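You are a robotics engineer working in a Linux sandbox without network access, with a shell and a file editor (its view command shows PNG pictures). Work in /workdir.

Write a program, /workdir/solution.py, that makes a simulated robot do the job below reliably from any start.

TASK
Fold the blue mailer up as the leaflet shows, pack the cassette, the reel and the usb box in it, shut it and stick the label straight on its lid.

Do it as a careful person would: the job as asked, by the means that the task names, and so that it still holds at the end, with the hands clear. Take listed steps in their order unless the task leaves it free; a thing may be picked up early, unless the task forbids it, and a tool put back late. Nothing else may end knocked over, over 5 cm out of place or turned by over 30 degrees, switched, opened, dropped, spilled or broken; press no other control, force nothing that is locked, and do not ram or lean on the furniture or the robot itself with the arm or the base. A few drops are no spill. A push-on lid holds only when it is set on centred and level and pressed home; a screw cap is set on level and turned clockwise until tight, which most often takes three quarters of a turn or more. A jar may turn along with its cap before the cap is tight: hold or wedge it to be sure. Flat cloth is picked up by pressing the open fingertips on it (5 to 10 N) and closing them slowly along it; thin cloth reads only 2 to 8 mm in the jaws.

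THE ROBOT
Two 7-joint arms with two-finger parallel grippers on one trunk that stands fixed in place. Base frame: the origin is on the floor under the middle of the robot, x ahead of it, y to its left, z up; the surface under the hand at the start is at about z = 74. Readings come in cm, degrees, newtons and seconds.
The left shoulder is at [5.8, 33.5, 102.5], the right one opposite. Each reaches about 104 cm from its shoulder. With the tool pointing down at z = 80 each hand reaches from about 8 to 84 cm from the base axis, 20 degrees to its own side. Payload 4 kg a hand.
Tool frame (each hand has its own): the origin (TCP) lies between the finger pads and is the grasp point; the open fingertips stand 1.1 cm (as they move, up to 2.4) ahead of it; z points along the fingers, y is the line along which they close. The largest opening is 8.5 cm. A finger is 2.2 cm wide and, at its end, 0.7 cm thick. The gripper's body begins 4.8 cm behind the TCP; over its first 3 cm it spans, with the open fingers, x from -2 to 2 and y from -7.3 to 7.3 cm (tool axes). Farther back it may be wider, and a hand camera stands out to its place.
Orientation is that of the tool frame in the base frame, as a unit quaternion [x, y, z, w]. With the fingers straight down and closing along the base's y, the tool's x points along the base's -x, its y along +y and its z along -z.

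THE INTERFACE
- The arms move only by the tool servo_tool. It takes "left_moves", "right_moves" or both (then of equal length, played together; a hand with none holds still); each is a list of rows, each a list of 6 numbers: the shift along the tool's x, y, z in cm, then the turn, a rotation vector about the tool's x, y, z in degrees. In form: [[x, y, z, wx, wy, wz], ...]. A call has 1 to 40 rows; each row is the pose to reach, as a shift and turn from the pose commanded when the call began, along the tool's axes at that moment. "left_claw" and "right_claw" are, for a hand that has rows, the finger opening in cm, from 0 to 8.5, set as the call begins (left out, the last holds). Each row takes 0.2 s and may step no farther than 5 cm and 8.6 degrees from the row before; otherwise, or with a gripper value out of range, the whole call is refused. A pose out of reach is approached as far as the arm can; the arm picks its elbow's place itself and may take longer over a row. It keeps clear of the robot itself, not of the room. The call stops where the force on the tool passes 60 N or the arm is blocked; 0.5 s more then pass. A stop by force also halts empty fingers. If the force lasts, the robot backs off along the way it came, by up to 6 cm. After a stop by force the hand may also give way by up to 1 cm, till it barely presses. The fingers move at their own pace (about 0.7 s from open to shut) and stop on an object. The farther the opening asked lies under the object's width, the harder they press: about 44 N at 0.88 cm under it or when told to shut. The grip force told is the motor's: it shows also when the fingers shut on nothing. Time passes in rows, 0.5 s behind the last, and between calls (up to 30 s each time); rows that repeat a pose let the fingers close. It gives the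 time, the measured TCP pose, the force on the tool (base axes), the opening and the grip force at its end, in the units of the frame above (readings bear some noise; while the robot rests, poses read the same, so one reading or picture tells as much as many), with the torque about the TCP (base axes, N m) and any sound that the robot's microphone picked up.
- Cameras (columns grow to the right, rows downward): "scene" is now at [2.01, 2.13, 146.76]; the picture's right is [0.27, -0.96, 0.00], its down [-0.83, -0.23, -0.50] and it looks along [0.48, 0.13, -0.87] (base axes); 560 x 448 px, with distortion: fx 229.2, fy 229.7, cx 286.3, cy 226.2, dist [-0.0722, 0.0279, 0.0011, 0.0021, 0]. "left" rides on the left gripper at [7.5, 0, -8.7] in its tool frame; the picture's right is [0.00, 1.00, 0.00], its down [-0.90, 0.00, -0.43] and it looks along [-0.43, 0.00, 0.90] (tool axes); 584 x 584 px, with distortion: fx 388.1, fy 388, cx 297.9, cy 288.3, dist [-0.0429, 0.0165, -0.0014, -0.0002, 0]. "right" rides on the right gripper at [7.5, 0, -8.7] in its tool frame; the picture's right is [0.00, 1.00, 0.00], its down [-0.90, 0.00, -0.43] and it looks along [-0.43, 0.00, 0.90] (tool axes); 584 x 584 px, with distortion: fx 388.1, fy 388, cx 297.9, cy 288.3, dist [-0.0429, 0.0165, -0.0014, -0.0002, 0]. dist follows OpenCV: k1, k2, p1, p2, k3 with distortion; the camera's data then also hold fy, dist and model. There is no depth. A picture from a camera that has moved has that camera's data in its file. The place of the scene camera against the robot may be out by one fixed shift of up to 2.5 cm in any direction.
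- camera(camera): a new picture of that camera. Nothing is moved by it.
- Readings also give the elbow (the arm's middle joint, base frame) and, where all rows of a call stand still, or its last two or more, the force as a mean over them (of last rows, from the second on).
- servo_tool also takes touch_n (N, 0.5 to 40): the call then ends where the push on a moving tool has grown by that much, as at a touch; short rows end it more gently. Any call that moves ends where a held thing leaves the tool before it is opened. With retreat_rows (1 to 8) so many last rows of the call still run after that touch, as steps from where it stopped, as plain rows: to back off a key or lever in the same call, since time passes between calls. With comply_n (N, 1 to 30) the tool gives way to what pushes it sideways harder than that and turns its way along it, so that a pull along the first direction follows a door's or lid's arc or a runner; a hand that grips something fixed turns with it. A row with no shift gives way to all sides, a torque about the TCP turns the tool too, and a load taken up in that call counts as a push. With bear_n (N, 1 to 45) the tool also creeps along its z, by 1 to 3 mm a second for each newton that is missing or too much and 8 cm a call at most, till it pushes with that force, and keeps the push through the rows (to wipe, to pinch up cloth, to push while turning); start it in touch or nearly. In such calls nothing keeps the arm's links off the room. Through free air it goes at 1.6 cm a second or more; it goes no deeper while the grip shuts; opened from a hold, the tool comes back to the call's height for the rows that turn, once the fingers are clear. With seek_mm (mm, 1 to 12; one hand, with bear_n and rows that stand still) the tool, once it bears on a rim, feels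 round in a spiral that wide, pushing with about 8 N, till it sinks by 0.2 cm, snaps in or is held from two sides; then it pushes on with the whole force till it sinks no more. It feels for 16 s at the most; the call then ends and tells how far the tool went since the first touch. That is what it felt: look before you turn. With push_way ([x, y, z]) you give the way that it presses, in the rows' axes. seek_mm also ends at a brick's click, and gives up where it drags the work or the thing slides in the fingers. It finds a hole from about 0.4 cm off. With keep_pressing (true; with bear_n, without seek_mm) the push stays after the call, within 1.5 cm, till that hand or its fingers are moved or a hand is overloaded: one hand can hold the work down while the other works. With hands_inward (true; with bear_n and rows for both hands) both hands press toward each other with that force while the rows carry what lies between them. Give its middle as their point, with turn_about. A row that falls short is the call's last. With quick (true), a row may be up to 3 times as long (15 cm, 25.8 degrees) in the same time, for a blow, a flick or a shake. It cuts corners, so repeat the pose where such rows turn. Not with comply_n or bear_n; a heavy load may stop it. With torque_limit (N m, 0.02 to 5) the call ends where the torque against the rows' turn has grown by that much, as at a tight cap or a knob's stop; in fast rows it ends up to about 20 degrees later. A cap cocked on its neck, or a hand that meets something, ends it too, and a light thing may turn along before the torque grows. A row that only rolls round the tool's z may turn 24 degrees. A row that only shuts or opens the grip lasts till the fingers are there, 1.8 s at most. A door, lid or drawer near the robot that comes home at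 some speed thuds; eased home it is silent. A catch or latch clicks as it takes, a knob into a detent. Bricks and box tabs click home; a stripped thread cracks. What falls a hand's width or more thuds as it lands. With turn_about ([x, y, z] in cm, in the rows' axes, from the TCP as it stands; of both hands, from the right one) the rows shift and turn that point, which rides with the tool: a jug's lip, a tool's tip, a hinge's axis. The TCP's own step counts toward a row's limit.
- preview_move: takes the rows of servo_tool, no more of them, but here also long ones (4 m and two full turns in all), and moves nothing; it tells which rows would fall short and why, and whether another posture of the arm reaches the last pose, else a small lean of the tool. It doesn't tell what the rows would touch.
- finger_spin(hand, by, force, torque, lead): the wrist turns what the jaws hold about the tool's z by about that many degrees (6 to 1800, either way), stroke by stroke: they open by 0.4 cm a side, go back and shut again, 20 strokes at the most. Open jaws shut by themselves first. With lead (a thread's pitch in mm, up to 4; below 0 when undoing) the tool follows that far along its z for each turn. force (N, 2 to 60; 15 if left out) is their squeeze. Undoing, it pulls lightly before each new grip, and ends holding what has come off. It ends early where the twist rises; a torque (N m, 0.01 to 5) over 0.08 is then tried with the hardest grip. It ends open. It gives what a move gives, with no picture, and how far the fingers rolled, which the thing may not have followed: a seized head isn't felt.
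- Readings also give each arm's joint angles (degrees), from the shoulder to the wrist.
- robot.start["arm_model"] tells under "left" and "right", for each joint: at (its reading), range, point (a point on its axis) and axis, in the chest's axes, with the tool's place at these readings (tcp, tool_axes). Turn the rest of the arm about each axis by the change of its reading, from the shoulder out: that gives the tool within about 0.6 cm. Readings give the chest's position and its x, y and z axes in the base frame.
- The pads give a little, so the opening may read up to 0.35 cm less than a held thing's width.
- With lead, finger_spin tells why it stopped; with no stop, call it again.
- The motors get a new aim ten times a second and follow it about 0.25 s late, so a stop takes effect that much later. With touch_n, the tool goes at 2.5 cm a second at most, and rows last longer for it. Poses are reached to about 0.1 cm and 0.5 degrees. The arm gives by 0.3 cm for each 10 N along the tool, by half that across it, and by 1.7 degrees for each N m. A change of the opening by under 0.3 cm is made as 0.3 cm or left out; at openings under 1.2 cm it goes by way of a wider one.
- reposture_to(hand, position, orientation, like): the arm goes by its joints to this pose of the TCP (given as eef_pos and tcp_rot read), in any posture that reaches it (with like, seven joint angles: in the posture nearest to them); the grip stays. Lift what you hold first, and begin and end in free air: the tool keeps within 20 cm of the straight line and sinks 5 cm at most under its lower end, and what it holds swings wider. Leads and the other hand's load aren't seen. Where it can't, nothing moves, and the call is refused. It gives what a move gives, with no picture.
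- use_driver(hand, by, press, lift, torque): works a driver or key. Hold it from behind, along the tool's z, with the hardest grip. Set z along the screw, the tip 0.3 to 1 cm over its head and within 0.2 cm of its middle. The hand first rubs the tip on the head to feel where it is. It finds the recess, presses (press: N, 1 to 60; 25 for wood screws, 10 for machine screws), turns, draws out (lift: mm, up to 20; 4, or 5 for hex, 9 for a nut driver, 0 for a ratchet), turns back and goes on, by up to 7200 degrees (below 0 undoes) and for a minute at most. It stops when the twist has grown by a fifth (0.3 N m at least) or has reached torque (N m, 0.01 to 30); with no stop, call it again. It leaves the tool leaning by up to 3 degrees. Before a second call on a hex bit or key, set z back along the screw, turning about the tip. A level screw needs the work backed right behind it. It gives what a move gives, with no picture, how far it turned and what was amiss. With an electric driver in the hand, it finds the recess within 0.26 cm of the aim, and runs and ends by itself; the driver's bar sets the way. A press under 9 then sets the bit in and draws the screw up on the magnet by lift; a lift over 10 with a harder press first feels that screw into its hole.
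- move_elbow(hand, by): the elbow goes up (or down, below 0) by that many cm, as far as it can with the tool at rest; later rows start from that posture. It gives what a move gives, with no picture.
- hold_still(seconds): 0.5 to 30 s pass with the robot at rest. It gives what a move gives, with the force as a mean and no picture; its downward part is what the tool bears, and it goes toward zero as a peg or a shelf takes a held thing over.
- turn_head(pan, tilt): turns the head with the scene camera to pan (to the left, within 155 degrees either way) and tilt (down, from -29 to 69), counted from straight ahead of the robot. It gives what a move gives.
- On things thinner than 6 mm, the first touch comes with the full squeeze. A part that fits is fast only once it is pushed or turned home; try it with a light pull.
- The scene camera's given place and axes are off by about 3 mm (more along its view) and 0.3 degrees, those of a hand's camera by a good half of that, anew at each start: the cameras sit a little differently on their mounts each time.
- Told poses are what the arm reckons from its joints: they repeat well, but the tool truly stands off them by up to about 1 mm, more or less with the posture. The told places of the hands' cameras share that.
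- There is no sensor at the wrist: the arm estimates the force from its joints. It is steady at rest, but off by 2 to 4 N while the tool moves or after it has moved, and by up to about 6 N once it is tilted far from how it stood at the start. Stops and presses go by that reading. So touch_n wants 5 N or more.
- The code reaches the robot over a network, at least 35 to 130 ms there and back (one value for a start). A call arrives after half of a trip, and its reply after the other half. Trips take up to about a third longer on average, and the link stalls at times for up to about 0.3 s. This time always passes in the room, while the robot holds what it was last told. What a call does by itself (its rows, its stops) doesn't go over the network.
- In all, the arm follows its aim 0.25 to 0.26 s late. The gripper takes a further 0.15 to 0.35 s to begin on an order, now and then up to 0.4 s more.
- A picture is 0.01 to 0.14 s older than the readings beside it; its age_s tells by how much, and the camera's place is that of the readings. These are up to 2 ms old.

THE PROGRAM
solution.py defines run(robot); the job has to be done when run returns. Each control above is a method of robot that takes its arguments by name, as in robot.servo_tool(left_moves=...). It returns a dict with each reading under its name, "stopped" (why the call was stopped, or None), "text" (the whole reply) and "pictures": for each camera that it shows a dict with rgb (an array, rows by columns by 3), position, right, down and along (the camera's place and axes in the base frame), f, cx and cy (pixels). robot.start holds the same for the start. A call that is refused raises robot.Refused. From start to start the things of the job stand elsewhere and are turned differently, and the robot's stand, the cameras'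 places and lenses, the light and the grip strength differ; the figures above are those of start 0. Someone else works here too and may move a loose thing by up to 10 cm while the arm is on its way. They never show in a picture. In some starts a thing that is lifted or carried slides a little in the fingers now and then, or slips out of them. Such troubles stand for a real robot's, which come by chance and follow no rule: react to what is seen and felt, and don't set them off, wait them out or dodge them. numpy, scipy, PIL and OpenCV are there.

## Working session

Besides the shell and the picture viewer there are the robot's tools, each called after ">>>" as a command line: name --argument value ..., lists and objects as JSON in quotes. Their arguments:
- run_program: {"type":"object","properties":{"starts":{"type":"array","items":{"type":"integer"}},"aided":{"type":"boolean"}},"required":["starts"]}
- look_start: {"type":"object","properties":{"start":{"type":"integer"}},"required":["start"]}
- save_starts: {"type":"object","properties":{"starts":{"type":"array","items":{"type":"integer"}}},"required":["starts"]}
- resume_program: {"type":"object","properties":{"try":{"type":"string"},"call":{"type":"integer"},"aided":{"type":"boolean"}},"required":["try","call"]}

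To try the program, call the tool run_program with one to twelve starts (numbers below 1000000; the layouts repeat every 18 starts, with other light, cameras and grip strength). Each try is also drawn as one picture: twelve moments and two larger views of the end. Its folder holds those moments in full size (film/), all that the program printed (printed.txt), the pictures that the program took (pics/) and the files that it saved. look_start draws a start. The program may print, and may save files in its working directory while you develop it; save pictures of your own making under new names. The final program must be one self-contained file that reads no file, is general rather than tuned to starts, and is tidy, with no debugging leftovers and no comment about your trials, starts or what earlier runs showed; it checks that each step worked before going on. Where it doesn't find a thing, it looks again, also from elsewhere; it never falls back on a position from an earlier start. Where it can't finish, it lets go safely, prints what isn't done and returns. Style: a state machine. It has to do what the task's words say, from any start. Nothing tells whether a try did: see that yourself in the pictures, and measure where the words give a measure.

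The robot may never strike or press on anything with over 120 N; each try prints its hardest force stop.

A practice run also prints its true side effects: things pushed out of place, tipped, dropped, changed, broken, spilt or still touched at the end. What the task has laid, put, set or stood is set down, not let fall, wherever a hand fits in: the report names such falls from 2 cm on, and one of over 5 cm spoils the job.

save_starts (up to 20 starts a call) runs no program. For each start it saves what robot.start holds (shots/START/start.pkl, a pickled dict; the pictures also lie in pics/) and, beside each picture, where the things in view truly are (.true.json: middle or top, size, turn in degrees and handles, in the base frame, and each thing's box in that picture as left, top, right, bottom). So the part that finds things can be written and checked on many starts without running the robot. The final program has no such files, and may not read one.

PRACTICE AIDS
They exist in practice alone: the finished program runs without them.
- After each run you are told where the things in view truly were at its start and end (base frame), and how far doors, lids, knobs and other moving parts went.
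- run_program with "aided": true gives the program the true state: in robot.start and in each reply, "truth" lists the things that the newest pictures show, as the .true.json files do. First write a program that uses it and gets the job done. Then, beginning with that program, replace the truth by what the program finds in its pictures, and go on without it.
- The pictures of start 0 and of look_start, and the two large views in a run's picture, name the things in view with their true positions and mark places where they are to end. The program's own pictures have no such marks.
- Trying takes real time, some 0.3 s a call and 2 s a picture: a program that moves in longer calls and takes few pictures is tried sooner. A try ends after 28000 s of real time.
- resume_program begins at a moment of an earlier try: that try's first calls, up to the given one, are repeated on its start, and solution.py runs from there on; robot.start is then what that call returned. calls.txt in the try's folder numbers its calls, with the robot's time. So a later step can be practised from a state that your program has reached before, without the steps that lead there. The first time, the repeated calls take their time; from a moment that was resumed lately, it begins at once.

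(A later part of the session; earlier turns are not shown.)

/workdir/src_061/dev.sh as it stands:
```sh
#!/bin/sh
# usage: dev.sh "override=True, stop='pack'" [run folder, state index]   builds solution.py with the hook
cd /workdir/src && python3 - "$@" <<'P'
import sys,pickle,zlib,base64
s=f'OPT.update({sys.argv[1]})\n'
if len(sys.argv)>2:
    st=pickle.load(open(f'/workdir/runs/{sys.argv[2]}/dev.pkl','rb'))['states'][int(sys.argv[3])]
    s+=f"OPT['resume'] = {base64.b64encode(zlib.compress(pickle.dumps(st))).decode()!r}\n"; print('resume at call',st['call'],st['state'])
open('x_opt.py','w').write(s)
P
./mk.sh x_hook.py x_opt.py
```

```bash
cd /workdir/src; wc -l *.py; cat mk.sh dev.sh; ls /workdir /workdir/runs | head -120
```

```text
   136 a_base.py
   157 b_hands.py
    93 c_mailer.py
   242 d_sight.py
   155 e_table.py
   157 f_plan.py
   113 fake.py
    75 fake2.py
   218 g_body.py
   585 h_job.py
    13 p1.py
     7 sub.py
    45 x_dev.py
   105 x_hook.py
     1 x_opt.py
  2102 total
#!/bin/sh
# usage: mk.sh [dev file...]  (joined after the program)
cd /workdir/src && cat a_base.py b_hands.py c_mailer.py d_sight.py e_table.py f_plan.py g_body.py h_job.py "$@" > ../solution.py && python3 -m py_compile ../solution.py
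#!/bin/sh
# usage: dev.sh "override=True, stop='pack'" [run:stateIndex[:call:stateName] ...]   builds solution.py with the hook
cd /workdir/src && python3 - "$@" <<'P'
import sys,pickle,zlib,base64
s=f'OPT.update({sys.argv[1]})\n'; R=[]
for spec in sys.argv[2:]:
    a=spec.split(':'); D=pickle.load(open(f'/workdir/runs/{a[0]}/dev.pkl','rb')); st=dict(D['states'][int(a[1])])
    if len(a)>2: st['call']=int(a[2]); st['state']=(a[3],*(a[4:] or st['state'][1:]))
    st['joints']=min(D['joints'],key=lambda j:abs(j[0]-st['call']))[1:]; R.append(st); print(a[0],'resume at call',st['call'],st['state'])
if R: s+=f"OPT['resume'] = {base64.b64encode(zlib.compress(pickle.dumps(R))).decode()!r}\n"
open('x_opt.py','w').write(s)
P
./mk.sh x_hook.py x_opt.py
/workdir:
__pycache__
dev
pics
runs
shots
solution.py
src
src_047
src_061
src_067
start0

/workdir/runs:
002_start8
003_start6
004_start9
005_start9
006_start9
007_start9
008_start9
009_start9
010_start9
011_start6
012_start9
013_start9
014_start9
015_start9
016_start27
016_start45
016_start9
017_start9
018_start9
019_start9
020_start6
021_start6
022_start6
023_start6
024_start6
025_start6
026_start6
027_start6
028_start6
029_start6
030_start6
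031_start6
032_start6
033_start6
034_start6
035_start6
036_start6
037_start6
038_start6
039_start6
040_start6
041_start6
042_start6
043_start6
044_start6
045_start18
045_start19
045_start20
045_start21
045_start22
045_start23
045_start24
045_start25
045_start26
045_start27
045_start28
045_start29
046_start6
047_start30
047_start32
047_start37
047_start40
047_start42
047_start45
048_start48
048_start49
048_start50
048_start51
048_start52
048_start53
048_start56
048_start62
049_start51
050_start51
051_start51
052_start51
053_start51
054_start51
055_start51
056_start51
057_start51
058_start42
061_start48
061_start49
061_start50
061_start51
061_start52
061_start53
061_start56
061_start61
061_start62
061_start64
062_start53
063_start50
064_start53
065_start53
066_start51
067_start72
067_start73
067_start75
067_start76
067_start77
067_start78
067_start81
067_start83
```

```bash
cd /workdir/src; cat g_body.py
```

```text
HOME = {hand: (vec(46, -35 * s, TABLE + 30), tool(0, 0, 130 * s)) for hand, s in SIDE.items()}
HOME_JOINTS = [-10, 15, -15, 88, 4, 77, 130]
PACKING = {'usb box': (-2.2, 0), 'cassette': (1.8, 0), 'reel': (1.6, 1)}


class Worker:
    """What the robot knows of the work, and the looks and small moves that the steps share."""

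    def __init__(self, robot):
        self.hands = Hands(robot)
        self.trims = {camera: np.zeros(7) for camera in TRIM_SPREAD}
        self.mailer = self.table = self.places = self.scene = self.held = self.skew = None
        self.items, self.parked, self.packed = {}, set(), []
        self.expected, self.fixed = {}, set()

    def view(self, camera):
        b = self.hands
        return View(camera, b.picture(camera), np.vstack([b.balls(hand) for hand in SIDE if hand != camera]), self.trims)

    def go_home(self):
        b = self.hands
        b.both(*[[b.raised(hand, 24)] for hand in SIDE], (0, 0))
        for hand in SIDE:
            b.reposture(hand, HOME[hand], HOME_JOINTS)
        b.settle()

    def look(self):
        """Both hands stand back, and the mailer is found again, with the folds that the step was expected to change."""
        b, M = self.hands, self.mailer
        if any(map(b.wound, SIDE)):
            self.go_home()
        flat = M.folded(self.expected).folds['back'] < 45
        poses = [viewing(hand, M.point(0, 5 * flat, 4), 36, (-4, -38 * s), 142 * s) for hand, s in SIDE.items()]
        b.both([poses[0]], [poses[1]], (0, 0), rest=1)
        b.settle()
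        self.mailer = find_mailer([self.view(camera) for camera in self.trims], M, self.expected, self.fixed).folded({'base': 0})
        self.expected = {}

    def find_items(self):
        """Looks for the items that are not yet packed: from the head, then at each spot from the right hand; if need be, once more."""
        b, wanted, fits = self.hands, set(ITEMS) - set(self.packed), []
        self.go_home()
        self.scene = self.view('scene')
        tops = lambda view, least: [spot + (view.eye - spot) * (1, 1, 0) / 80 + ITEM_HEIGHT * UP for spot in self.table.spots(view, self.mailer, least)]
        spots = tops(self.scene, 0.4) + [middle for middle, _ in self.items.values()]
        for again in False, True:
            for top in spots:
                if all(np.linalg.norm(top - middle) > 3.5 or score < 0.2 for score, _, middle, _ in fits):
                    pose = viewing('right', top, 30, (-11, 5), 150 - 40 * again)
                    b.go('right', b.raised('right', 26), (vec(*pose[0][:2], TABLE + 26), pose[1]), pose, rest=1)
                    views = [self.scene, self.view('right')]
                    for name in wanted:
                        middle, yaw, score = fit_item(views, name, top, 2.8)
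                        fits.append((score, name, middle, yaw))
            b.go('right', b.raised('right', 26))
            self.items = {}
            for score, name, middle, yaw in sorted(fits, key=lambda fit: -fit[0]):
                if score > 0.14 and name not in self.items and all(np.linalg.norm(middle - m) > 3.5 for m, _ in self.items.values()):
                    self.items[name] = middle, yaw
            if again or len(self.items) == len(wanted):
                return
            self.go_home()
            b.turn_head(-22)
            spots = tops(self.view('scene'), 0.2)
            b.turn_head(3)

    def in_box(self, name):
        """Whether the right hand's camera, from above, sees the item in the tray."""
        b, M = self.hands, self.mailer
        pose = viewing('right', M.point(0, 0), 30, (-14, 0), 180)
        b.go('right', b.raised('right', 26), self.beside(pose, 24), pose, rest=1)
        view = self.view('right')
        b.go('right', self.beside(pose, 24))
        return max(fit_item([view], name, M.point(x, 0, CARD + k * ITEM_HEIGHT), 2.8)[2] for x in (-3, 3) for k in (1, 2)) > 0.2

    def solids(self, but, box=None):
        """What the right hand has to miss when it takes an item: now, or with the box standing so."""
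        M = box or self.mailer
        solids = [(vec(self.table.far + 5, 0, TABLE), 0, vec(5, 200, 11.5))]
        solids += [(middle, yaw, vec(*ITEMS[name].max(0), 0)) for name, (middle, yaw) in self.items.items() if name != but]
        if box or M.folds['back'] > 45:
            solids += [(M.point(0, 0), M.yaw, vec(9.5, 5.8, 6.7)), (M.point(0, 7, 12), M.yaw, vec(13.8, 1.5, 5.5)), (M.point(0, 8, 20), M.yaw, vec(8, 1.5, 3.5))]
        return solids

    def beside(self, pose, height):
        """A pose at this height from which the right hand passes the standing box and the fence."""
        M, (p, R) = self.mailer, pose
        x, y, _ = (p - M.point(0, 0)) @ M.frame()[0]
        p = M.point(max(x, 23), y) if M.folds['back'] > 45 else p
        p = vec(min(p[0], self.table.far - 11), p[1], TABLE + height + 2.4)
        return p, turn(UP, min(0, 160 - twist('right', arm_span('right', (p, R)), untool(R, 'right')[2]))) @ R

    def take(self, name):
        """Checks that the item still lies where it did, and grips it. Returns the grasp's pitch and extra height."""
        b, width = self.hands, item_width(name)
        for looked in False, True:
            middle, yaw = self.items[name]
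            grasp = best_grasp(name, middle, yaw, self.solids(name))
            if not grasp:
                raise Failed(f'the {name} lies out of the fingers\' reach')
            p, R = holding(middle, *grasp, name)
            if not looked:
                high = vec(*p[:2], TABLE + 26), R
                b.go('right', self.beside(b.aim['right'], 20), self.beside(high, 20), (p - 12 * R[:, 2], R), claw=width + 1.8, rest=1)
                view = self.view('right')
                middle, yaw, _ = fit_item([self.scene, view], name, middle, 0.9)
                if fit_slab([view], ITEMS[name], ITEM_HEIGHT, middle, 0.3, [yaw])[2] < 0.1:
                    self.items = {}
                    raise Failed(f'the {name} is no longer where it was')
                self.items[name] = middle, yaw
        b.go('right', (p - 10 * R[:, 2], R), (p - 3 * R[:, 2], R))
        self.items.pop(name)
        b.go('right', (p, R), touch_n=12, step=1, rest=1)
        b.go('right', (p, R), claw=width - 0.5, rest=6)
        if not b.grips('right') or b.opening('right') > width + 0.45:
            raise Failed(f'the fingers did not get the {name}')
        self.held, b.carrying = (name, (p, R)), True
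        return grasp[1], 3 * abs(R[2, 1])

    def set_down(self, pose, slack=100.0):
        """Lowers the held item to this pose, or till it bears on something no higher than the slack, and opens the fingers."""
        b, name = self.hands, self.held[0]
        b.move({'right': [pose]}, touch_n=10, step=0.7, rest=1)
        if not b.grips('right'):
            raise Failed(f'the {name} slipped out of the fingers')
        if b.aim['right'][0][2] - pose[0][2] > slack:
            raise Failed(f'the {name} met something on its way down')
        self.held, b.carrying = None, False
        b.go('right', b.aim['right'], claw=item_width(name) + 0.8, rest=4)

    def hold(self, hand, x, y, R, force=22, brace=(0, 0), via=()):
        """Presses the shut fingers on the card at this place of the mailer's frame."""
        b, M = self.hands, self.mailer
        on = M.tip_at(x, y, CARD, R)
        b.go(hand, *via, M.tip_at(x, y, 0.9, R), on, b.pushing(hand, on, -force / 2 * UP), b.pushing(hand, on, M.way(*brace, -force)), rest=1)

    def hold_tray(self, hand):
        M, s = self.mailer, SIDE[hand]
        R = M.tool(13 * s, -1, -90 - 45 * s)
        self.hold(hand, 2.8 * s, 0.3, R, via=[M.tip_at(5 * s, -3, 15, R), M.tip_at(3 * s, -0.7, 9, R), M.tip_at(2.8 * s, 0.1, 4, R)])

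    def let_go(self, hand, *via):
        p, R = self.hands.pose(hand)
        self.hands.go(hand, (p, R), (p + 1.5 * UP, R), *via)

    def leave_tray(self, hand):
        M, s, R = self.mailer, SIDE[hand], self.hands.aim[hand][1]
        self.let_go(hand, M.tip_at(3 * s, -0.7, 9, R), M.tip_at(6 * s, -3, 14, R), M.tip_at(14 * s, -4, 16, R))

    def floor(self, hand):
        """How much higher than reckoned the upright fingers, which press lightly, have met the table."""
        b = self.hands
        return float(np.clip(b.pose(hand)[0][2] - tip_length(0) - TABLE, -0.15, 0.15)) if b.load(hand)[2] > 2 else 0.0

    def pry(self, hand, edge, inward, force, angles):
        """Pushes the fingertips against a card's edge on the table and lifts it by friction along edge(angle)."""
        b = self.hands
        p, R = edge(0)
        b.go(hand, (p - 1.5 * inward + 1.5 * UP, R), (p - inward + 0.3 * UP, R), (p - inward - 0.22 * UP, R), rest=2)
        base = (self.floor(hand) - 0.05) * UP
        at = b.press(hand, b.pushing(hand, (p + base, R), -3 * UP), inward, force)
        shift = (at - p) * (1, 1, 0) + base + b.softness(hand) @ (force * inward)
        b.go(hand, *[(edge(a)[0] + shift + min(a / 60, 0.12) * inward, R) for a in angles], rest=4)

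    def wall_grip(self, hand, mailer, height=3.2):
        R = mailer.tool(0, -14)
        return mailer.point(8.98 * SIDE[hand], -2.4, height) - R[:, 2] * tip_length(1), R

    def grip_wall(self, hand):
        b, M = self.hands, self.mailer
        p, R = self.wall_grip(hand, M, 9)
        b.go(hand, (p + M.way(6 * SIDE[hand], -3, 3), R), (p, R), self.wall_grip(hand, M), claw=3.2, rest=1)
        b.go(hand, b.aim[hand], claw=0.3, rest=5)
        if not 0.5 < b.opening(hand) < 1.6:
            raise Failed(f'the {hand} hand did not get the side wall')

    def leave_wall(self, hand):
        b = self.hands
        p, R = b.aim[hand]
        b.go(hand, (p, R), claw=3, rest=2)
        b.go(hand, (p - 6 * R[:, 2], R), (p - 6 * R[:, 2] + self.mailer.way(10 * SIDE[hand], -2, 4), R))

    def off_place(self, goal, slack):
        M = self.mailer
        return max(abs(M.x - goal.x), abs(M.y - goal.y), abs(wrap(M.yaw - goal.yaw)) / 4) > slack

    def shift(self, hand, goal):
        """Takes the tray to the goal by a finished side wall."""
        b = self.hands
        self.grip_wall(hand)
        b.go(hand, self.wall_grip(hand, goal, 3.25), step=1.5, rest=1)
        self.mailer = goal
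        self.leave_wall(hand)
        self.look()

    def back_off(self):
        """After a trouble: puts a held item back, frees both hands and lifts them clear."""
        b = self.hands
        b.aim = {hand: b.pose(hand) for hand in SIDE}
        if self.held and b.grips('right'):
            (p, R), now = self.held[1], b.raised('right', 12)
            b.move({'right': [now, self.beside(now, 9.6), self.beside((p, R), 4), (p + 3.5 * UP, R)]}, step=3)
            self.set_down((p - UP, R))
        self.held, b.carrying = None, False
        order = sorted(SIDE, key=lambda hand: b.force(hand)[2])
        for hand in order:
            if b.grips(hand):
                b.move({hand: [b.aim[hand]]}, {hand: min(8.5, b.opening(hand) + 1.5)}, rest=4)
            p, R = b.aim[hand]
            if p[2] < TABLE + 22:
                b.move({hand: [(p - 7 * R[:, 2], R)]}, step=2)
        for hand in 2 * order:
            p, R = b.raised(hand, 26)
            b.move({hand: [(p, R)]})
            p, R = b.aim[hand]
            b.move({hand: [(vec(max(p[0], 42), -SIDE[hand] * max(-SIDE[hand] * p[1], 12), p[2]), R)]}, touch_n=15)
```

```bash
cd /workdir/src; sed -n 1,300p h_job.py
```

```text
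class Job(Worker):
    """The states. Each checks on the last look whether its step is done and then names the next; else it does the step and looks."""

    def survey(self):
        """find the mailer, the table and the label"""
        b = self.hands
        b.turn_head(3)
        self.go_home()
        scene = self.view('scene')
        M = search_mailer(scene, Mailer(50, 0, 0), np.arange(26, 76, 2.0), np.arange(-36, 32, 2.0), range(0, 360, 8), 1.6)
        M = search_mailer(scene, M, M.x + np.arange(-2, 2.1, 0.5), M.y + np.arange(-2, 2.1, 0.5), M.yaw + np.arange(-6, 7, 2), 0.6)
        rough, _ = fit_mailer([scene], M, {})
        views = []
        for hand, s in SIDE.items():
            for camera in 180, 90 * s:
                b.go(hand, viewing(hand, rough.point(*PIVOT), 35, (-6, -6 * s), camera), rest=1)
                views.append(self.view(hand))
            b.go(hand, b.raised(hand, 32), HOME[hand])
        M = search_mailer(views[0], rough, rough.x + np.arange(-4, 4.1, 0.5), rough.y + np.arange(-4, 4.1, 0.5), [rough.yaw], 0.6)
        M, _ = fit_mailer(views, M, {})
        self.trims['scene'][:3] += scene.axes.T @ vec(M.x - rough.x, M.y - rough.y, 0)
        for _ in range(2):
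            M, share = fit_mailer([scene] + views, M, {}, calibrate=True)
        if share < 0.7:
            raise Failed('the flat mailer was not found')
        self.mailer, self.table = M, Table(scene, M)
        self.places = self.table.places()
        return self.arrange,

    def arrange(self):
        """clear the items away and turn the blank square to the robot"""
        if len(self.items) < len(ITEMS):
            self.find_items()
            return self.arrange,
        if self.off_place(self.places[0], 1.0):
            path, hit = plan_slide(self.mailer, self.places[0], self.table, self.items)
        else:
            path, hit = pivot_of(self.mailer)[None], [name for name in self.items if name not in self.parked and self.in_the_way(name)]
        if hit:
            self.park(hit[0], path)
        elif len(path) > 1:
            self.slide(path)
        else:
            self.scene = None
            return self.open_up,
        return self.arrange,

    def in_the_way(self, name):
        """Whether the hands will work where an item lies, or won't get at it once the box stands."""
        item = self.items[name]
        return work_gaps((self.mailer, self.places[1]), rim_of(name, *item)).min() < 0.2 or not best_grasp(name, *item, self.solids(name, self.places[1]), worst=20)

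    def park(self, name, path):
        b = self.hands
        grasp = best_grasp(name, *self.items[name], self.solids(name)) or (0, 4, 0)
        solids = self.solids(name, self.places[1])
        for middle, yaw in parking_places(name, path, (mailer_at(path[-1]), self.places[1]), self.table, self.items):
            camera = best_grasp(name, middle, yaw, solids, grasp[1:2], (0,), 15)
            if camera:
                break
        else:
            raise Failed(f'there is no free place for the {name}')
        pitch, extra = self.take(name)
        p, R = holding(middle, camera[0], pitch, 0, name)
        start = b.aim['right']
        b.go('right', (start[0] + 3.5 * UP, start[1]), self.beside(start, 4), self.beside((p, R), 4), (p + 3.5 * UP, R), (p + (1 + extra) * UP, R), step=3)
        self.set_down((p + extra * UP, R))
        b.go('right', (p - 12 * R[:, 2], R))
        self.items[name] = middle, yaw
        self.parked = self.parked | {name} if len(path) == 1 else set()
        self.go_home()
        self.scene = self.view('scene')

    def slide(self, path):
        """Moves the flat blank along as much of the path as the hands reach, caged by a fingertip in two opposite nooks."""
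        b = self.hands
        count, nook = stroke(path)

        def fingers(hand, pivot, z, out=0.0):
            M, at = mailer_at(pivot), SIDE[hand] * nook
            return M.tip_at(*(at + out * np.sign(at))[:2], z, M.tool(0, 0, -90 * np.sign(at[1])))
        first, last = path[0], path[count - 1]
        b.both(*[[b.raised(h, 22), fingers(h, first, 22, 0.8), fingers(h, first, 1.5, 0.8), fingers(h, first, 0.4, 0.8), fingers(h, first, -0.2, 0.8)] for h in SIDE], (0, 0), rest=2)
        z = {hand: self.floor(hand) - 0.12 for hand in SIDE}
        b.both(*[[fingers(h, first, z[h], 0.8)] + [fingers(h, pivot, z[h]) for pivot in path[:count]] for h in SIDE], step=10, rest=1)
        b.both(*[[fingers(h, last, z[h], 0.5), fingers(h, last, 3, 0.5), fingers(h, last, 18)] for h in SIDE])
        self.items = {name: item for name, item in self.items.items() if not rides(self.mailer, item[0])}
        self.mailer = mailer_at(last)
        self.look()

    def open_up(self):
        """get the lid and the front wall off the table"""
        b, M = self.hands, self.mailer
        if M.folds['back'] > 6 and M.folds['front'] > 12:
            return self.back_wall,
        self.expected = {'front': 22, 'base': 11, 'back': 11}
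        far, near, R = M.tool(30, 0, 90), M.tool(0, 0), M.tool(0, -ramp(M.x, (43, 47), (22, 30)))
        flat = M.folded({'front': 0, 'back': 0})
        b.both([M.tip_at(-6, -13, 15, near), M.tip_at(-2.6, -14.2, 5, near)], [M.tip_at(14, 6, 20, far), M.tip_at(-2.6, 9, 8, far)])
        self.hold('right', -2.6, 9, far, 28, (0, -5))
        if M.folds['back'] <= 6:
            edge = lambda a: flat.folded({'base': a}).edge_push('front', -2.6, -12.12, (1, 0), near, 0.05)
            self.pry('left', edge, M.way(0, 1), 12, (1, 2, 3.5, 5.5, 8, 11, 15, 20, 25, 30, 36, 42))
            b.go('left', M.tip_at(-2.6, -12, 12, near))
        arc = lambda a: flat.folded({'front': a}).edge_push('front', -3.5, -12.12, (1, 0), R, 2.0)
        b.go('left', M.tip_at(-3.5, -15, 9, near), M.tip_at(-3.5, -15, 4, R), M.tip_at(-3.5, -14, 0.2, R), arc(28), step=3)
        self.let_go('right', M.tip_at(-2.6, 9, 4, far), M.tip_at(4, 1, 4, far))
        self.hold('right', 4, 0, far)
        b.go('left', *map(arc, (35, 42, 52)), rest=3)
        b.go('left', arc(38), M.tip_at(-3.5, -16, 3, R), M.tip_at(-6, -15, 10, R))
        self.let_go('right', M.tip_at(6, 0, 12, far))
        self.look()
        return self.open_up,

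    def behind_lid(self, hand):
        """The way from beside the box to behind its standing lid."""
        M, s = self.mailer, SIDE[hand]
        return [M.tip_at(22 * s, 0, 17, M.tool(30 * s, 0, -90 - 90 * s)), M.tip_at(22 * s, 8, 15, M.tool(40 * s, 10, 90)), M.tip_at(19 * s, 16, 14, M.tool(55 * s, 20, 90))]

    def back_wall(self):
        """fold the back wall up"""
        b, M = self.hands, self.mailer
        now = M.folds['back']
        if now > 80:
            return self.front_wall,
        self.expected = {'base': 0, 'back': 92, 'lid': -20, 'left back ear': -43, 'right back ear': -43}
        tilt = ramp(self.table.far - M.x, (30, 37), (-33, -5))

        def raise_lid(a):
            R = M.tool(ramp(a, (20, 70), (40, 50)), ramp(a, (20, 80), (tilt, 16)), 90)
            return M.folded({'back': a, 'lid': 0, 'tuck': 0}).edge_push('tuck', 7.8, 24.5, (0, 1), R, 2.0)

        def push_lid(a, height=5.4):
            R = M.tool(ramp(a, (112, 140), (50, 15)), ramp(a, (90, 120, 140), (20, 8, 12)), 90)
            return M.folded({'back': a, 'lid': -max(0, a - 128) * 1.1}).face_push('back', ramp(a, (112, 140), (6.5, 3.5)), 5.65 + height, R)
        holder = M.tool(-10, -41)
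        if now < 50:
            start = raise_lid(now - 3)
            b.go('right', M.tip_at(17, 12, 20, start[1]), (start[0] + M.way(5, 0, 8), start[1]), (start[0] + M.way(5, 0, 0), start[1]))
            sweep = [*map(raise_lid, np.arange(now - 3, 81, 6)), push_lid(86, 17), push_lid(90, 13)]
        else:
            b.go('right', *self.behind_lid('right'))
            sweep = [push_lid(now - 25, 13), push_lid(now, 13), push_lid(90, 13)]
        self.hold('left', -4, -3.3, holder, via=[M.tip_at(-6, -4, 9, holder), M.tip_at(-4, -3.3, 4, holder)])
        b.go('right', *sweep, push_lid(94, 10), push_lid(102, 9), push_lid(110, 7), *map(push_lid, (116, 124, 130, 135, 140, 145, 150, 155, 160, 165)))
        b.wait(3)
        b.go('right', push_lid(171), push_lid(177))
        b.wait(9)
        p, R = push_lid(78, 9)
        b.go('right', *map(push_lid, (165, 150, 135, 120)), push_lid(105, 6), push_lid(92, 7), (p, R), (p + M.way(3, 5, 2), R), *self.behind_lid('right')[::-1])
        self.let_go('left', M.tip_at(-4, -3.3, 4, holder), M.tip_at(-8, -5, 12, holder))
        self.look()
        return self.back_wall,

    def front_wall(self):
        """fold the front wall up"""
        b, M = self.hands, self.mailer
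        now = M.folds['front']
        if now > 80:
            return self.ear, 'left', 'front'
        self.expected = {'front': 90, 'left front ear': -43, 'right front ear': -43}
        holder, low = M.tool(16, -14), M.tool(0, -18)
        self.hold('right', 4.2, 2.4, holder, 25, via=[M.tip_at(6, -2, 14, holder), M.tip_at(4.2, 2, 3, holder)])

        def arc(a):
            return M.folded({'front': a}).edge_push('front', -6.3, -12.12, (1, 0), M.tool(-ramp(a, (30, 90), (0, 10)), -ramp(a, (90, 125), (18, 5))), 1.4)
        b.go('left', M.tip_at(-8, -14.5, 12, low), M.tip_at(-6, -14.5, 5, low), M.tip_at(-6, -14.5, 0.2 + now / 20 * (now > 35), low), *map(arc, [*np.linspace(now + 2, 130, 11), *range(135, 166, 5)]))
        b.wait(3)
        b.go('left', arc(171))
        b.wait(6)
        b.go('left', *map(arc, (160, 150, 135, 115, 95, 75)), M.tip_at(-6, -12, 8, low), M.tip_at(-14, -10, 14, low))
        self.let_go('right', M.tip_at(4.2, 1.5, 6, holder), M.tip_at(7, -2, 14, holder))
        self.look()
        return self.front_wall,

    def ear(self, hand, wall):
        """fold the ears in"""
        b, M, s = self.hands, self.mailer, SIDE[hand]
        ear = f'{hand} {wall} ear'
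        now = M.folds[ear]
        if now > 76:
            return (self.ear, hand, 'back') if wall == 'front' else (self.ear, 'right', 'front') if hand == 'left' else (self.square, 'right')

        self.expected = {ear: 88}

        def arc(a, gap=0.0):
            if wall == 'back':
                R = M.tool(s * ramp(a, (10, 60, 90, 150), (48, 38, 30, 22)), ramp(a, (0, 60, 150), (-13, -10, -14)), -90 - s * ramp(a, (0, 60), (45, 0)))
                x, y = ramp(a, (10, 60), (13.4, 12.8)), ramp(a, (10, 60), (9, 8.4))
            else:
                R = M.tool(s * ramp(a, (0, 90), (8, 20)), ramp(a, (100, 150), (0, 6)))
                x, y = ramp(a, (20, 60), (13.2, 12.8)), -8.4
            return M.folded({ear: a}).face_push(ear, s * x, y, R, gap)
        self.hold_tray(other(hand))
        p, R = arc(now, 1.5)
        b.go(hand, M.tip_at(20 * s, -2, 14, R), (p + M.way(5 * s, 0, 6), R), (p + M.way(2.2 * s, 0, 0.5), R), (p, R), *map(arc, np.arange(now + 6, 148, 13)), arc(154))
        b.wait(5)
        b.go(hand, *map(arc, (140, 125, 105, 85, 70)), M.tip_at(16 * s, 0, 4, M.tool(30 * s, -5)), M.tip_at(18 * s, -3, 14, M.tool(30 * s, -5)))
        self.leave_tray(other(hand))
        self.look()
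        return self.ear, hand, wall

    def square(self, side):
        """stand the front and back walls square"""
        b, M = self.hands, self.mailer
        if min(M.folds['back'], M.folds['front']) > 87.5:
            return self.pry_side, side
        self.expected = {'back': 91, 'front': 90, 'lid': -10}
        self.hold_tray('left')
        if M.folds['back'] <= 89:
            R = M.tool(55, 22, 90)
            push = lambda a, gap=0.0: M.folded({'back': 81 + a / 3, 'lid': -21 + a}).face_push('lid', 6, 20, R, gap)
            clear = M.face_push('lid', 6, 20, R, 2)
            b.go('right', *self.behind_lid('right'), clear, push(10), push(18), push(26), rest=3)
            b.go('right', push(15), push(0, 2), *self.behind_lid('right')[::-1])
        if M.folds['front'] <= 89:
            R = M.tool(28, -4)
            push = lambda a, gap=0.0: M.folded({'front': a}).face_push('front', 7.6, -10.9, R, gap)
            b.go('right', M.tip_at(18, -7, 14, R), M.tip_at(14, -9, 8, R), push(M.folds['front'] - 3, 1.5), push(85), push(93), rest=2)
            b.go('right', push(80, 1.5), M.tip_at(16, -8, 10, R))
        self.leave_tray('left')
        self.look()
        return self.square, side

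    def pry_side(self, hand):
        """get a side wall off the table"""
        b, M, s = self.hands, self.mailer, SIDE[hand]
        outer, top, inner = (f'{hand} {name}' for name in ('outer', 'top', 'inner'))
        if M.point(22.7 * s, 0, 0, inner)[2] > TABLE + 1.4:
            return self.raise_side, hand
        self.expected = {top: 4, inner: 16}
        self.hold_tray(other(hand))
        R = M.tool(0, 0, 90 + 90 * s)
        b.go(hand, M.tip_at(23 * s, -3, 15, M.tool(0, 0)), M.tip_at(24.5 * s, 0, 10, M.tool(0, 0, -90 - 45 * s)), M.tip_at(24.5 * s, 0, 3, R))
        self.pry(hand, lambda g: M.folded({outer: 0, top: g / 2, inner: g / 2}).edge_push(inner, 22.7 * s, 0, (0, s), R, 0.05), M.way(-s, 0), 11, (2, 5, 9, 14, 21, 28, 36, 44, 52))
        b.go(hand, M.tip_at(25 * s, 0, 6, R), M.tip_at(23 * s, -3, 14, M.tool(0, 0)))
        self.leave_tray(other(hand))
        self.look()
        return self.pry_side, hand

    def raise_side(self, hand):
        """fold a side wall up"""
        b, M, s = self.hands, self.mailer, SIDE[hand]
        outer, top, inner = (f'{hand} {name}' for name in ('outer', 'top', 'inner'))
        if M.folds[outer] > 25:
            return self.roll_side, hand
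        self.expected = {outer: 37, top: 4, inner: 18}

        def up(a, overlap=2.0):
            return M.folded({outer: a, top: a / 6, inner: 18 + min(a / 2, 15)}).edge_push(inner, 22.7 * s, 0, (0, s), M.tool(s * ramp(a, (10, 60), (35, 50)), 0), overlap)
        self.hold_tray(other(hand))
        R = up(0)[1]
        b.go(hand, M.tip_at(25 * s, 0, 14, R), M.tip_at(25 * s, 0, 5, R), M.tip_at(24 * s, 0, 0.25, R), up(0, 1.4), up(4, 1.5), up(9, 1.7), *map(up, range(16, 73, 8)), rest=5)
        b.go(hand, up(55), up(38), M.tip_at(22 * s, 0, 8, M.tool(55 * s, 0)), M.tip_at(22 * s, -2, 15, M.tool(40 * s, 0)))
        self.leave_tray(other(hand))
        self.look()
        return self.raise_side, hand

    def roll_side(self, hand):
        """roll an inner wall over till its tabs click"""
        b, M, s = self.hands, self.mailer, SIDE[hand]
        walls = outer, top, inner = [f'{hand} {name}' for name in ('outer', 'top', 'inner')]
        a0, t0, i0 = (M.folds[name] for name in walls)
        if 'click' in b.heard and a0 > 82 and t0 + i0 > 168:
            locked, b.heard = dict.fromkeys([*walls, f'{hand} back ear', f'{hand} front ear'], 90), ''
            self.mailer = M.folded(locked)
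            self.fixed |= {*locked, *('front', 'back') * (hand == 'left')}
            return (self.make_room,) if hand == 'right' else (self.pack,)
        self.expected, b.heard = dict.fromkeys(walls, 90), ''

        # The narrow top strip has to be folded first, by a push close to it: only then do the tabs spring into their slots.
        def lead(g):
            i = max(i0 + 8, 30, g - 97)
            return (90, g - i, i), ramp(g, (min(t0 + i0, 125) + 15, 155), (1.0, 2.1))
        steps = [lead(g) for g in np.linspace(min(t0 + i0, 120) + 15, 138, 10)]
        w = max(self.roll_depth(hand, *step) for step in steps) / 0.93
        arc = [(a0 - 2, 2), *[(a, 0) for a in np.linspace(a0, 90, 8)]]
        rise = [self.rolling(hand, (a, t0 + 2, i0 + 4), ramp(a, (40, 60), (3, 1)), w, 55, gap=gap) for a, gap in arc]
        if t0 + i0 > 75:
            R = rise[0][1]
            tip = vec(0, np.sign(R[:, 1] @ M.way(s, 0)) * w / 2, tip_length(w))
            rise = [M.folded({outer: a}).face_push(outer, 15.5 * s, 2.2, R, gap, tip) for a, gap in arc]
        self.hold_tray(other(hand))
        p, R = rise[0]
        b.go(hand, (p + M.way(2 * s, -2, 10), R), (p + M.way(0.7 * s, 0, 3), R), *rise, claw=w)
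        b.go(hand, *[self.rolling(hand, *step, w) for step in steps], step=0.25)
        self.leave_tray(other(hand))
        b.go(hand, *[self.rolling(hand, *lead(g), 1.9) for g in (146, 155)], claw=1.9, step=0.25)
        b.wait(3)
        b.go(hand, self.rolling(hand, (90, 94, 62), 3.4, 2.5, 0, 22), self.rolling(hand, (90, 90, 70), 4.7, 2.5, 0, 33), claw=2.5, step=0.6)
        return self.lock_side(hand)

    def roll_depth(self, hand, folds, reach):
        """How far inside the upright outer wall a point of the inner wall lies, this far from its crease."""
        S, s = self.mailer.folded({f'{hand} {name}': a for name, a in zip(('outer', 'top', 'inner'), folds)}), SIDE[hand]
        return (S.point((16.5 + reach) * s, 0, 0, f'{hand} inner') - S.point(9.47 * s, 0)) @ S.way(-s, 0)

    def rolling(self, hand, folds, reach, w, lean=None, tilt=10, gap=0.0):
```

```bash
cd /workdir/src; sed -n 301,600p h_job.py
```

```text
        """The pose with one fingertip on the inner wall. Unless a lean is given, the other one backs the outer wall."""
        S, s = self.mailer.folded({f'{hand} {name}': a for name, a in zip(('outer', 'top', 'inner'), folds)}), SIDE[hand]
        if lean is None:
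            lean = np.clip(math.degrees(math.acos(min(1, self.roll_depth(hand, folds, reach) / w))), 0, ramp(sum(folds[1:]), (115, 170), (55, 0)))
        R = turn(S.way(0, 1), s * lean) @ S.tool(0, -tilt)
        y, n = np.sign(R[:, 1] @ S.way(-s, 0)), np.clip(8 * R.T @ S.frame(f'{hand} inner')[0][:, 2], -1, 1)
        return S.face_push(f'{hand} inner', (16.5 + reach) * s, 2.2, R, gap, vec(1.1 * n[0], y * (w / 2 + 0.7 * max(n[1] * y, 0)), tip_length(w)))

    def lock_side(self, hand):
        """Squeezes the rolled wall to about its thickness, which brings the tabs over their slots, and presses it home with the palm."""
        b, M, s = self.hands, self.mailer, SIDE[hand]
        R = M.tool(0, -33)
        p = M.point(9 * s, 2.2, 2.35) - tip_length(1) * R[:, 2]
        down = lambda force: b.pushing(hand, (vec(p[0], p[1], TABLE + 3.4 + 0.4 * (not force)), R), -force * UP)
        b.go(hand, (p, R), claw=1.5, rest=2)
        for w, force in (0.85, 32), (0.8, 42), (0.92, 48), (0.7, 48), (0.97, 48), (0.85, 48):
            b.go(hand, down(0), claw=w, rest=5)
            b.go(hand, down(12), down(force), rest=4)
            if 'click' in b.heard:
                break
            b.go(hand, down(0), claw=1.5, rest=3)
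        b.go(hand, (p, R), claw=2.5 if 'click' in b.heard else 7, rest=3)
        b.go(hand, (p - 8 * R[:, 2] + 2 * UP, R), (p - 8 * R[:, 2] + M.way(8 * s, 0, 8), R))
        self.look()
        return self.roll_side, hand

    def make_room(self):
        """move the tray so that the left hand gets at its side"""
        if not self.off_place(self.places[1], 1.6):
            return self.square, 'left'
        self.shift('right', self.places[1].folded(self.mailer.folds))
        return self.make_room,

    def pack(self):
        """pack the cassette, the reel and the usb box"""
        b, M = self.hands, self.mailer
        todo = [name for name in PACKING if name not in self.packed]
        if not todo:
            return self.tuck,
        name = todo[0]
        if name not in self.items or not self.scene:
            self.find_items()
            self.packed += [name for name in todo if name not in self.items and self.in_box(name)]
            return self.pack,
        x, layer = PACKING[name]
        pitch, extra = self.take(name)
        middle = M.point(x, 0.35, CARD + (layer + 1) * ITEM_HEIGHT + extra)
        p, R = holding(middle, M.yaw - 90, pitch, 0, name)
        start, over = b.aim['right'], (vec(*p[:2], TABLE + 11) + M.way(0, -pitch / 12), R)
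        b.go('right', (start[0] + 3.5 * UP, start[1]), self.beside(start, 4), self.beside(over, 5), self.beside(over, 9.6), over, step=3)
        self.set_down((p, R), 2.2)
        self.packed.append(name)
        if name == 'usb box':
            R = M.tool(0, -4)
            b.go('right', M.tip_at(x, 0.35, 3.2, R))
            b.go('right', M.tip_at(1.2, 0.35, 3.2, R), claw=0, rest=3)
            b.go('right', M.tip_at(1.2, 0.35, 1, R), M.tip_at(-1.7, 0.35, 1, R), M.tip_at(-0.7, 0.35, 1, R), step=1.5)
        b.go('right', (b.aim['right'][0] - 9 * R[:, 2], R))
        self.look()
        return self.pack,

    def tuck(self):
        """fold the lid's tuck flap"""
        b, M = self.hands, self.mailer
        now = M.folds['tuck']
        if now > 52:
            return self.wing, 'right'
        self.expected = {'tuck': 64}

        def pinch(a, out=0.0):
            S = M.folded({'tuck': a})
            P = S.frame('tuck')[0]
            R = facing(-P[:, 0] * math.cos(0.4) - P[:, 1] * math.sin(0.4), P[:, 1])
            return S.point(5.2, 25.3, CARD / 2, 'tuck') - (tip_length(0.3) + out) * R[:, 2], R
        self.grip_wall('left')
        b.go('right', M.tip_at(18, 2, 20, M.tool(40, 0, 180)), pinch(now, 6), pinch(now), claw=3.5)
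        b.go('right', pinch(now), claw=0, rest=3)
        b.go('right', *map(pinch, np.arange(now + 7, 110, 7)), pinch(110))
        b.wait(5)
        b.go('right', *map(pinch, np.linspace(110, 68, 6)))
        b.go('right', pinch(68), claw=2.5, rest=3)
        b.go('right', pinch(68, 6), pinch(68, 11))
        self.leave_wall('left')
        self.look()
        return self.tuck,

    def wing(self, hand):
        """fold the lid's wings"""
        b, M, s = self.hands, self.mailer, SIDE[hand]
        wing = f'{hand} wing'
        now = M.folds[wing]
        if now > 92:
            return (self.wing, 'left') if hand == 'right' else (self.shut,)
        self.expected = {wing: 101}
        out, up, front = (M.frame('lid')[0] * (s, 1, 1)).T
        R = facing(-0.8 * out - 0.3 * front - 0.52 * up, up)
        y = np.sign(R[:, 1] @ front)

        def sweep(a, reach, w, gap=0.0):
            S = M.folded({wing: a})
            n = R.T @ S.frame(wing)[0][:, 2]
            return S.face_push(wing, (8.18 + reach) * s, 18.2, R, gap + 1.1 * abs(n[0]), tip=vec(0, y * (w / 2 + 0.7 * (n[1] * y > 0)), tip_length(w)))
        away = lambda p: (p + 12 * out + 9 * front + 3 * UP, M.tool(40 * s, 0, 90 + 90 * s))
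        self.grip_wall(other(hand))
        p, _ = sweep(now, 4.6, 5.6, 2.5 if now < 45 else 1)
        b.go(hand, away(p), (p + 3.5 * out + UP, R), (p, R), claw=5.6)
        b.go(hand, *[sweep(a, ramp(a, (45, 100), (4.6, 4.2)), 5.6) for a in np.arange(now, 108, 14)], sweep(114, 4.2, 5.6))
        closing = [(128, 3.8, 4), (143, 3.4, 2.4), (158, 3.2, 1.3)]
        for a, reach, w in closing:
            b.go(hand, sweep(a, reach, w), claw=w, rest=1)
        b.wait(6)
        for a, reach, w in closing[1::-1]:
            b.go(hand, sweep(a, reach, w), claw=w)
        p, _ = sweep(90, 4.2, 5.6)
        b.go(hand, sweep(110, 4.2, 5.6), (p, R), (p + 5 * out, R), away(p), claw=5.6)
        self.leave_wall(other(hand))
        self.look()
        return self.wing, hand

    def shut(self):
        """shut the lid with its flaps inside"""
        b, M = self.hands, self.mailer
        now = M.folds['lid']
        if now + M.folds['back'] > 177:
            return self.fetch_label,
        self.expected = {'lid': 90, 'tuck': 88}

        def straddle(lid, up=0.0):
            S = M.folded({'lid': lid, 'tuck': ramp(lid, (35, 53), (107, 123))})
            R = M.tool(0, -ramp(lid, (-12, 30, 60), (-7, 8, 22)), 180)
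            across = R[:, 1] * np.sign(R[:, 1] @ M.way(0, -1))
            back, fore = S.frame('lid')[0], S.frame('tuck')[0]
            a, c = (S.point(0, 23.06, CARD / 2, 'lid') - P[:, 2] * CARD / 2 for P in (back, fore))
            down = np.linalg.lstsq(np.array([back[:, 1], fore[:, 1]]).T, 4.7 * across - (c - a), rcond=None)[0][0]
            return a - down * back[:, 1] + across * 4.7 / 2 - (tip_length(4.7) + up) * R[:, 2], R

        def push(lid, w):
            R = M.tool(0, -ramp(lid, (65, 85), (22, 0)), 180)
            return M.folded({'lid': lid}).face_push('lid', 0, 19.4, R, tip=vec(0, np.sign(R[:, 1] @ M.way(0, 1)) * w / 2, tip_length(w)))
        R = M.tool(-38, 24, 90)
        stop = lambda gap, z=2.5: (M.point(0, 5.8 + gap, z) - R @ corner(R, M.way(0, -1)), R)
        around = [M.tip_at(-20, 0, 20, M.tool(-25, 0, 0)), M.tip_at(-15, 10, 17, M.tool(-35, 15, 70)), M.tip_at(-7, 11, 9, R), stop(3.5, 4), stop(1.5)]
        p, Rp = straddle(now - 3, 5.5)
        b.go('right', (p + M.way(14, -3, 2), M.tool(15, 0, 180)), (p, Rp), straddle(now - 3, 3), claw=4.7)
        b.go('right', straddle(now - 3), step=1)
        b.go('right', *map(straddle, np.arange(now + 2, 33, 5)), straddle(max(now, 35)))
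        b.go('left', *around)
        b.go('left', stop(-0.1), step=1, rest=1)
        for lid in 41, 49, 54, 58, 62, 66:
            b.go('right', straddle(lid))
        b.go('right', push(66, 5.8), claw=5.8, rest=2)
        b.go('right', push(69, 5.8), push(72, 5.8))
        b.go('right', push(72, 7), claw=7, rest=2)
        b.go('right', *[push(lid, 7) for lid in (76, 80, 83, 86, 90, 92)], b.pushing('right', push(92, 7), -10 * UP), rest=1)
        b.wait(6)
        p, Rp = push(90, 7)
        b.go('right', (p + 5 * UP, Rp), (p + M.way(10, 0, 12), Rp))
        b.go('left', *around[::-1])
        self.look()
        return self.shut,

    def by_feeder(self):
        return label_grip(vec(48, max(self.mailer.y + 8, 0), TABLE + 19), -85, self.skew)

    def fetch_label(self):
        """take the label off the feeder"""
        b = self.hands
        self.go_home()
        found = self.table.label_place(self.view('scene'))
        if not found and self.skew is not None:
            return self.lay_label,
        if not found:
            b.turn_head(25)
            found = self.table.label_place(self.view('scene'))
            b.turn_head(3)
        if not found:
            raise Failed('the label was not found')
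        b.go('left', viewing('left', found[0], 34, (0, -8), -135), rest=1)
        view = self.view('left')
        middle, yaw, score = fit_label(view, view.dark, *found)
        if score < 0.3:
            raise Failed('the label was not seen on the feeder')
        self.skew = float(np.clip(-100 - yaw, -8, 0))
        grip = lambda up, out=0.0: label_grip(middle + up * UP, yaw, self.skew, out=out)
        b.both([b.raised('left', 32), HOME['left']], [self.by_feeder(), grip(10, 4.5), grip(0.4, 4.5)], (0, 2.6))
        b.go('right', grip(0.4), step=2, rest=1)
        b.go('right', grip(0.7), claw=0, rest=5)
        b.go('right', grip(8), step=0.7)
        b.go('right', grip(10), self.by_feeder(), step=2, rest=1)
        found = self.table.label_place(self.view('scene'))
        if found and np.linalg.norm(found[0] - middle) < 3:
            raise Failed('the label stayed on the feeder')
        return self.lay_label,

    def label_on_lid(self, height):
        """How far the left hand's camera sees the label, this high over the lid, shifted and turned from where it belongs."""
        M, view = self.mailer, self.view('left')
        goal = M.point(*LABEL_AT) + height * UP
        middle, yaw, score = fit_label(view, view.blue, goal, M.yaw)
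        if score < 0.3:
            raise Failed('the label is not seen on the lid')
        return middle - goal, yaw - M.yaw

    def over_label(self):
        return viewing('left', self.mailer.point(*LABEL_AT), 26, (-6, 10), -120)

    def lay_label(self):
        """lay the label straight on the lid"""
        b, M = self.hands, self.mailer
        middle, yaw = M.point(*LABEL_AT), M.yaw
        grip = lambda up, roll=0.0, out=0.0: label_grip(middle + (1 + up) * UP, yaw, self.skew, roll, out)
        b.both([self.over_label()], [grip(9), grip(9, 14)], step=3, rest=3)
        for last in False, False, True:
            b.go('right', grip(6, 14), step=2)
            b.go('right', grip(1, 14), grip(0.4, 7), grip(0), step=0.6, rest=2)
            off, turned = self.label_on_lid(0.65)
            if last or (np.linalg.norm(off) < 0.35 and abs(turned) < 2):
                break
            b.go('right', grip(1, 14), grip(6, 14), step=1)
            middle, yaw = middle - off, yaw - turned
        R = M.tool(-20, 5, 0)
        on = M.tip_at(1, 0.5, LABEL_AT[2], R)
        b.go('left', (on[0] + 8 * UP, R), (on[0] + 2 * UP, R))
        b.press('left', on, -UP, 10)
        b.go('right', grip(0.4), claw=1.2, rest=5)
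        b.go('right', grip(0.4, 0, 5), step=0.7)
        b.go('right', grip(10, 0, 8))
        self.let_go('left', (on[0] + 10 * UP, R))
        self.look()
        return self.rub_label,

    def rub_label(self):
        """rub the label down"""
        b, M = self.hands, self.mailer
        left, right, (x, _, z) = M.tool(-35, 0), M.tool(35, 0), LABEL_AT
        on = M.tip_at(-6.5, 0, z, left)
        b.go('left', (on[0] + 8 * UP, left), (on[0] + UP, left))
        z += (b.press('left', on, -UP, 16) - on[0])[2]
        for y in 0, 1.8, -1.8, 3.5, -3.5:
            start, end = (M.tip_at(x + dx, y, z, right) for dx in (-4.3, 4.6))
            b.go('right', (start[0] + 2 * UP, right))
            b.go('right', start, *[b.pushing('right', pose, -8 * UP) for pose in (start, start, end, end)], step=1.2)
            b.go('right', (end[0] + 2 * UP, right))
        b.go('right', b.raised('right', 16))
        self.let_go('left', (on[0] + 10 * UP, left))
        self.expected = {'lid': 90}
        self.look()
        return self.finish,

    def finish(self):
        """check the lid and the label, and stand clear"""
        M = self.mailer
        if M.folds['lid'] + M.folds['back'] < 175:
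            return self.rub_label,
        self.hands.go('left', self.over_label(), rest=1)
        off, turned = self.label_on_lid(0)
        self.go_home()
        if np.linalg.norm(off) > 1 or abs(turned) > 5:
            print('Not done: the label does not lie straight in its place on the lid.')
        return None

    def recover(self, state):
        """get the hands clear and find the mailer again"""
        self.back_off()
        self.go_home()
        if self.mailer:
            self.look()
        return state


def run(robot):
    job = Job(robot)
    state, visits = (job.survey,), Counter()
    while state:
        step, *args = state
        visits[state] += 1
        if visits[state] > (16 if step in (job.arrange, job.pack, job.recover) else 7):
            print(f'Not done: could not {step.__doc__}; the steps after it were left out.')
            return
        try:
            state = step(*args)
        except (Failed, robot.Refused) as trouble:
            print(f'Trying to {step.__doc__}: {trouble}')
            if step != job.recover:
                state = job.recover, state
```

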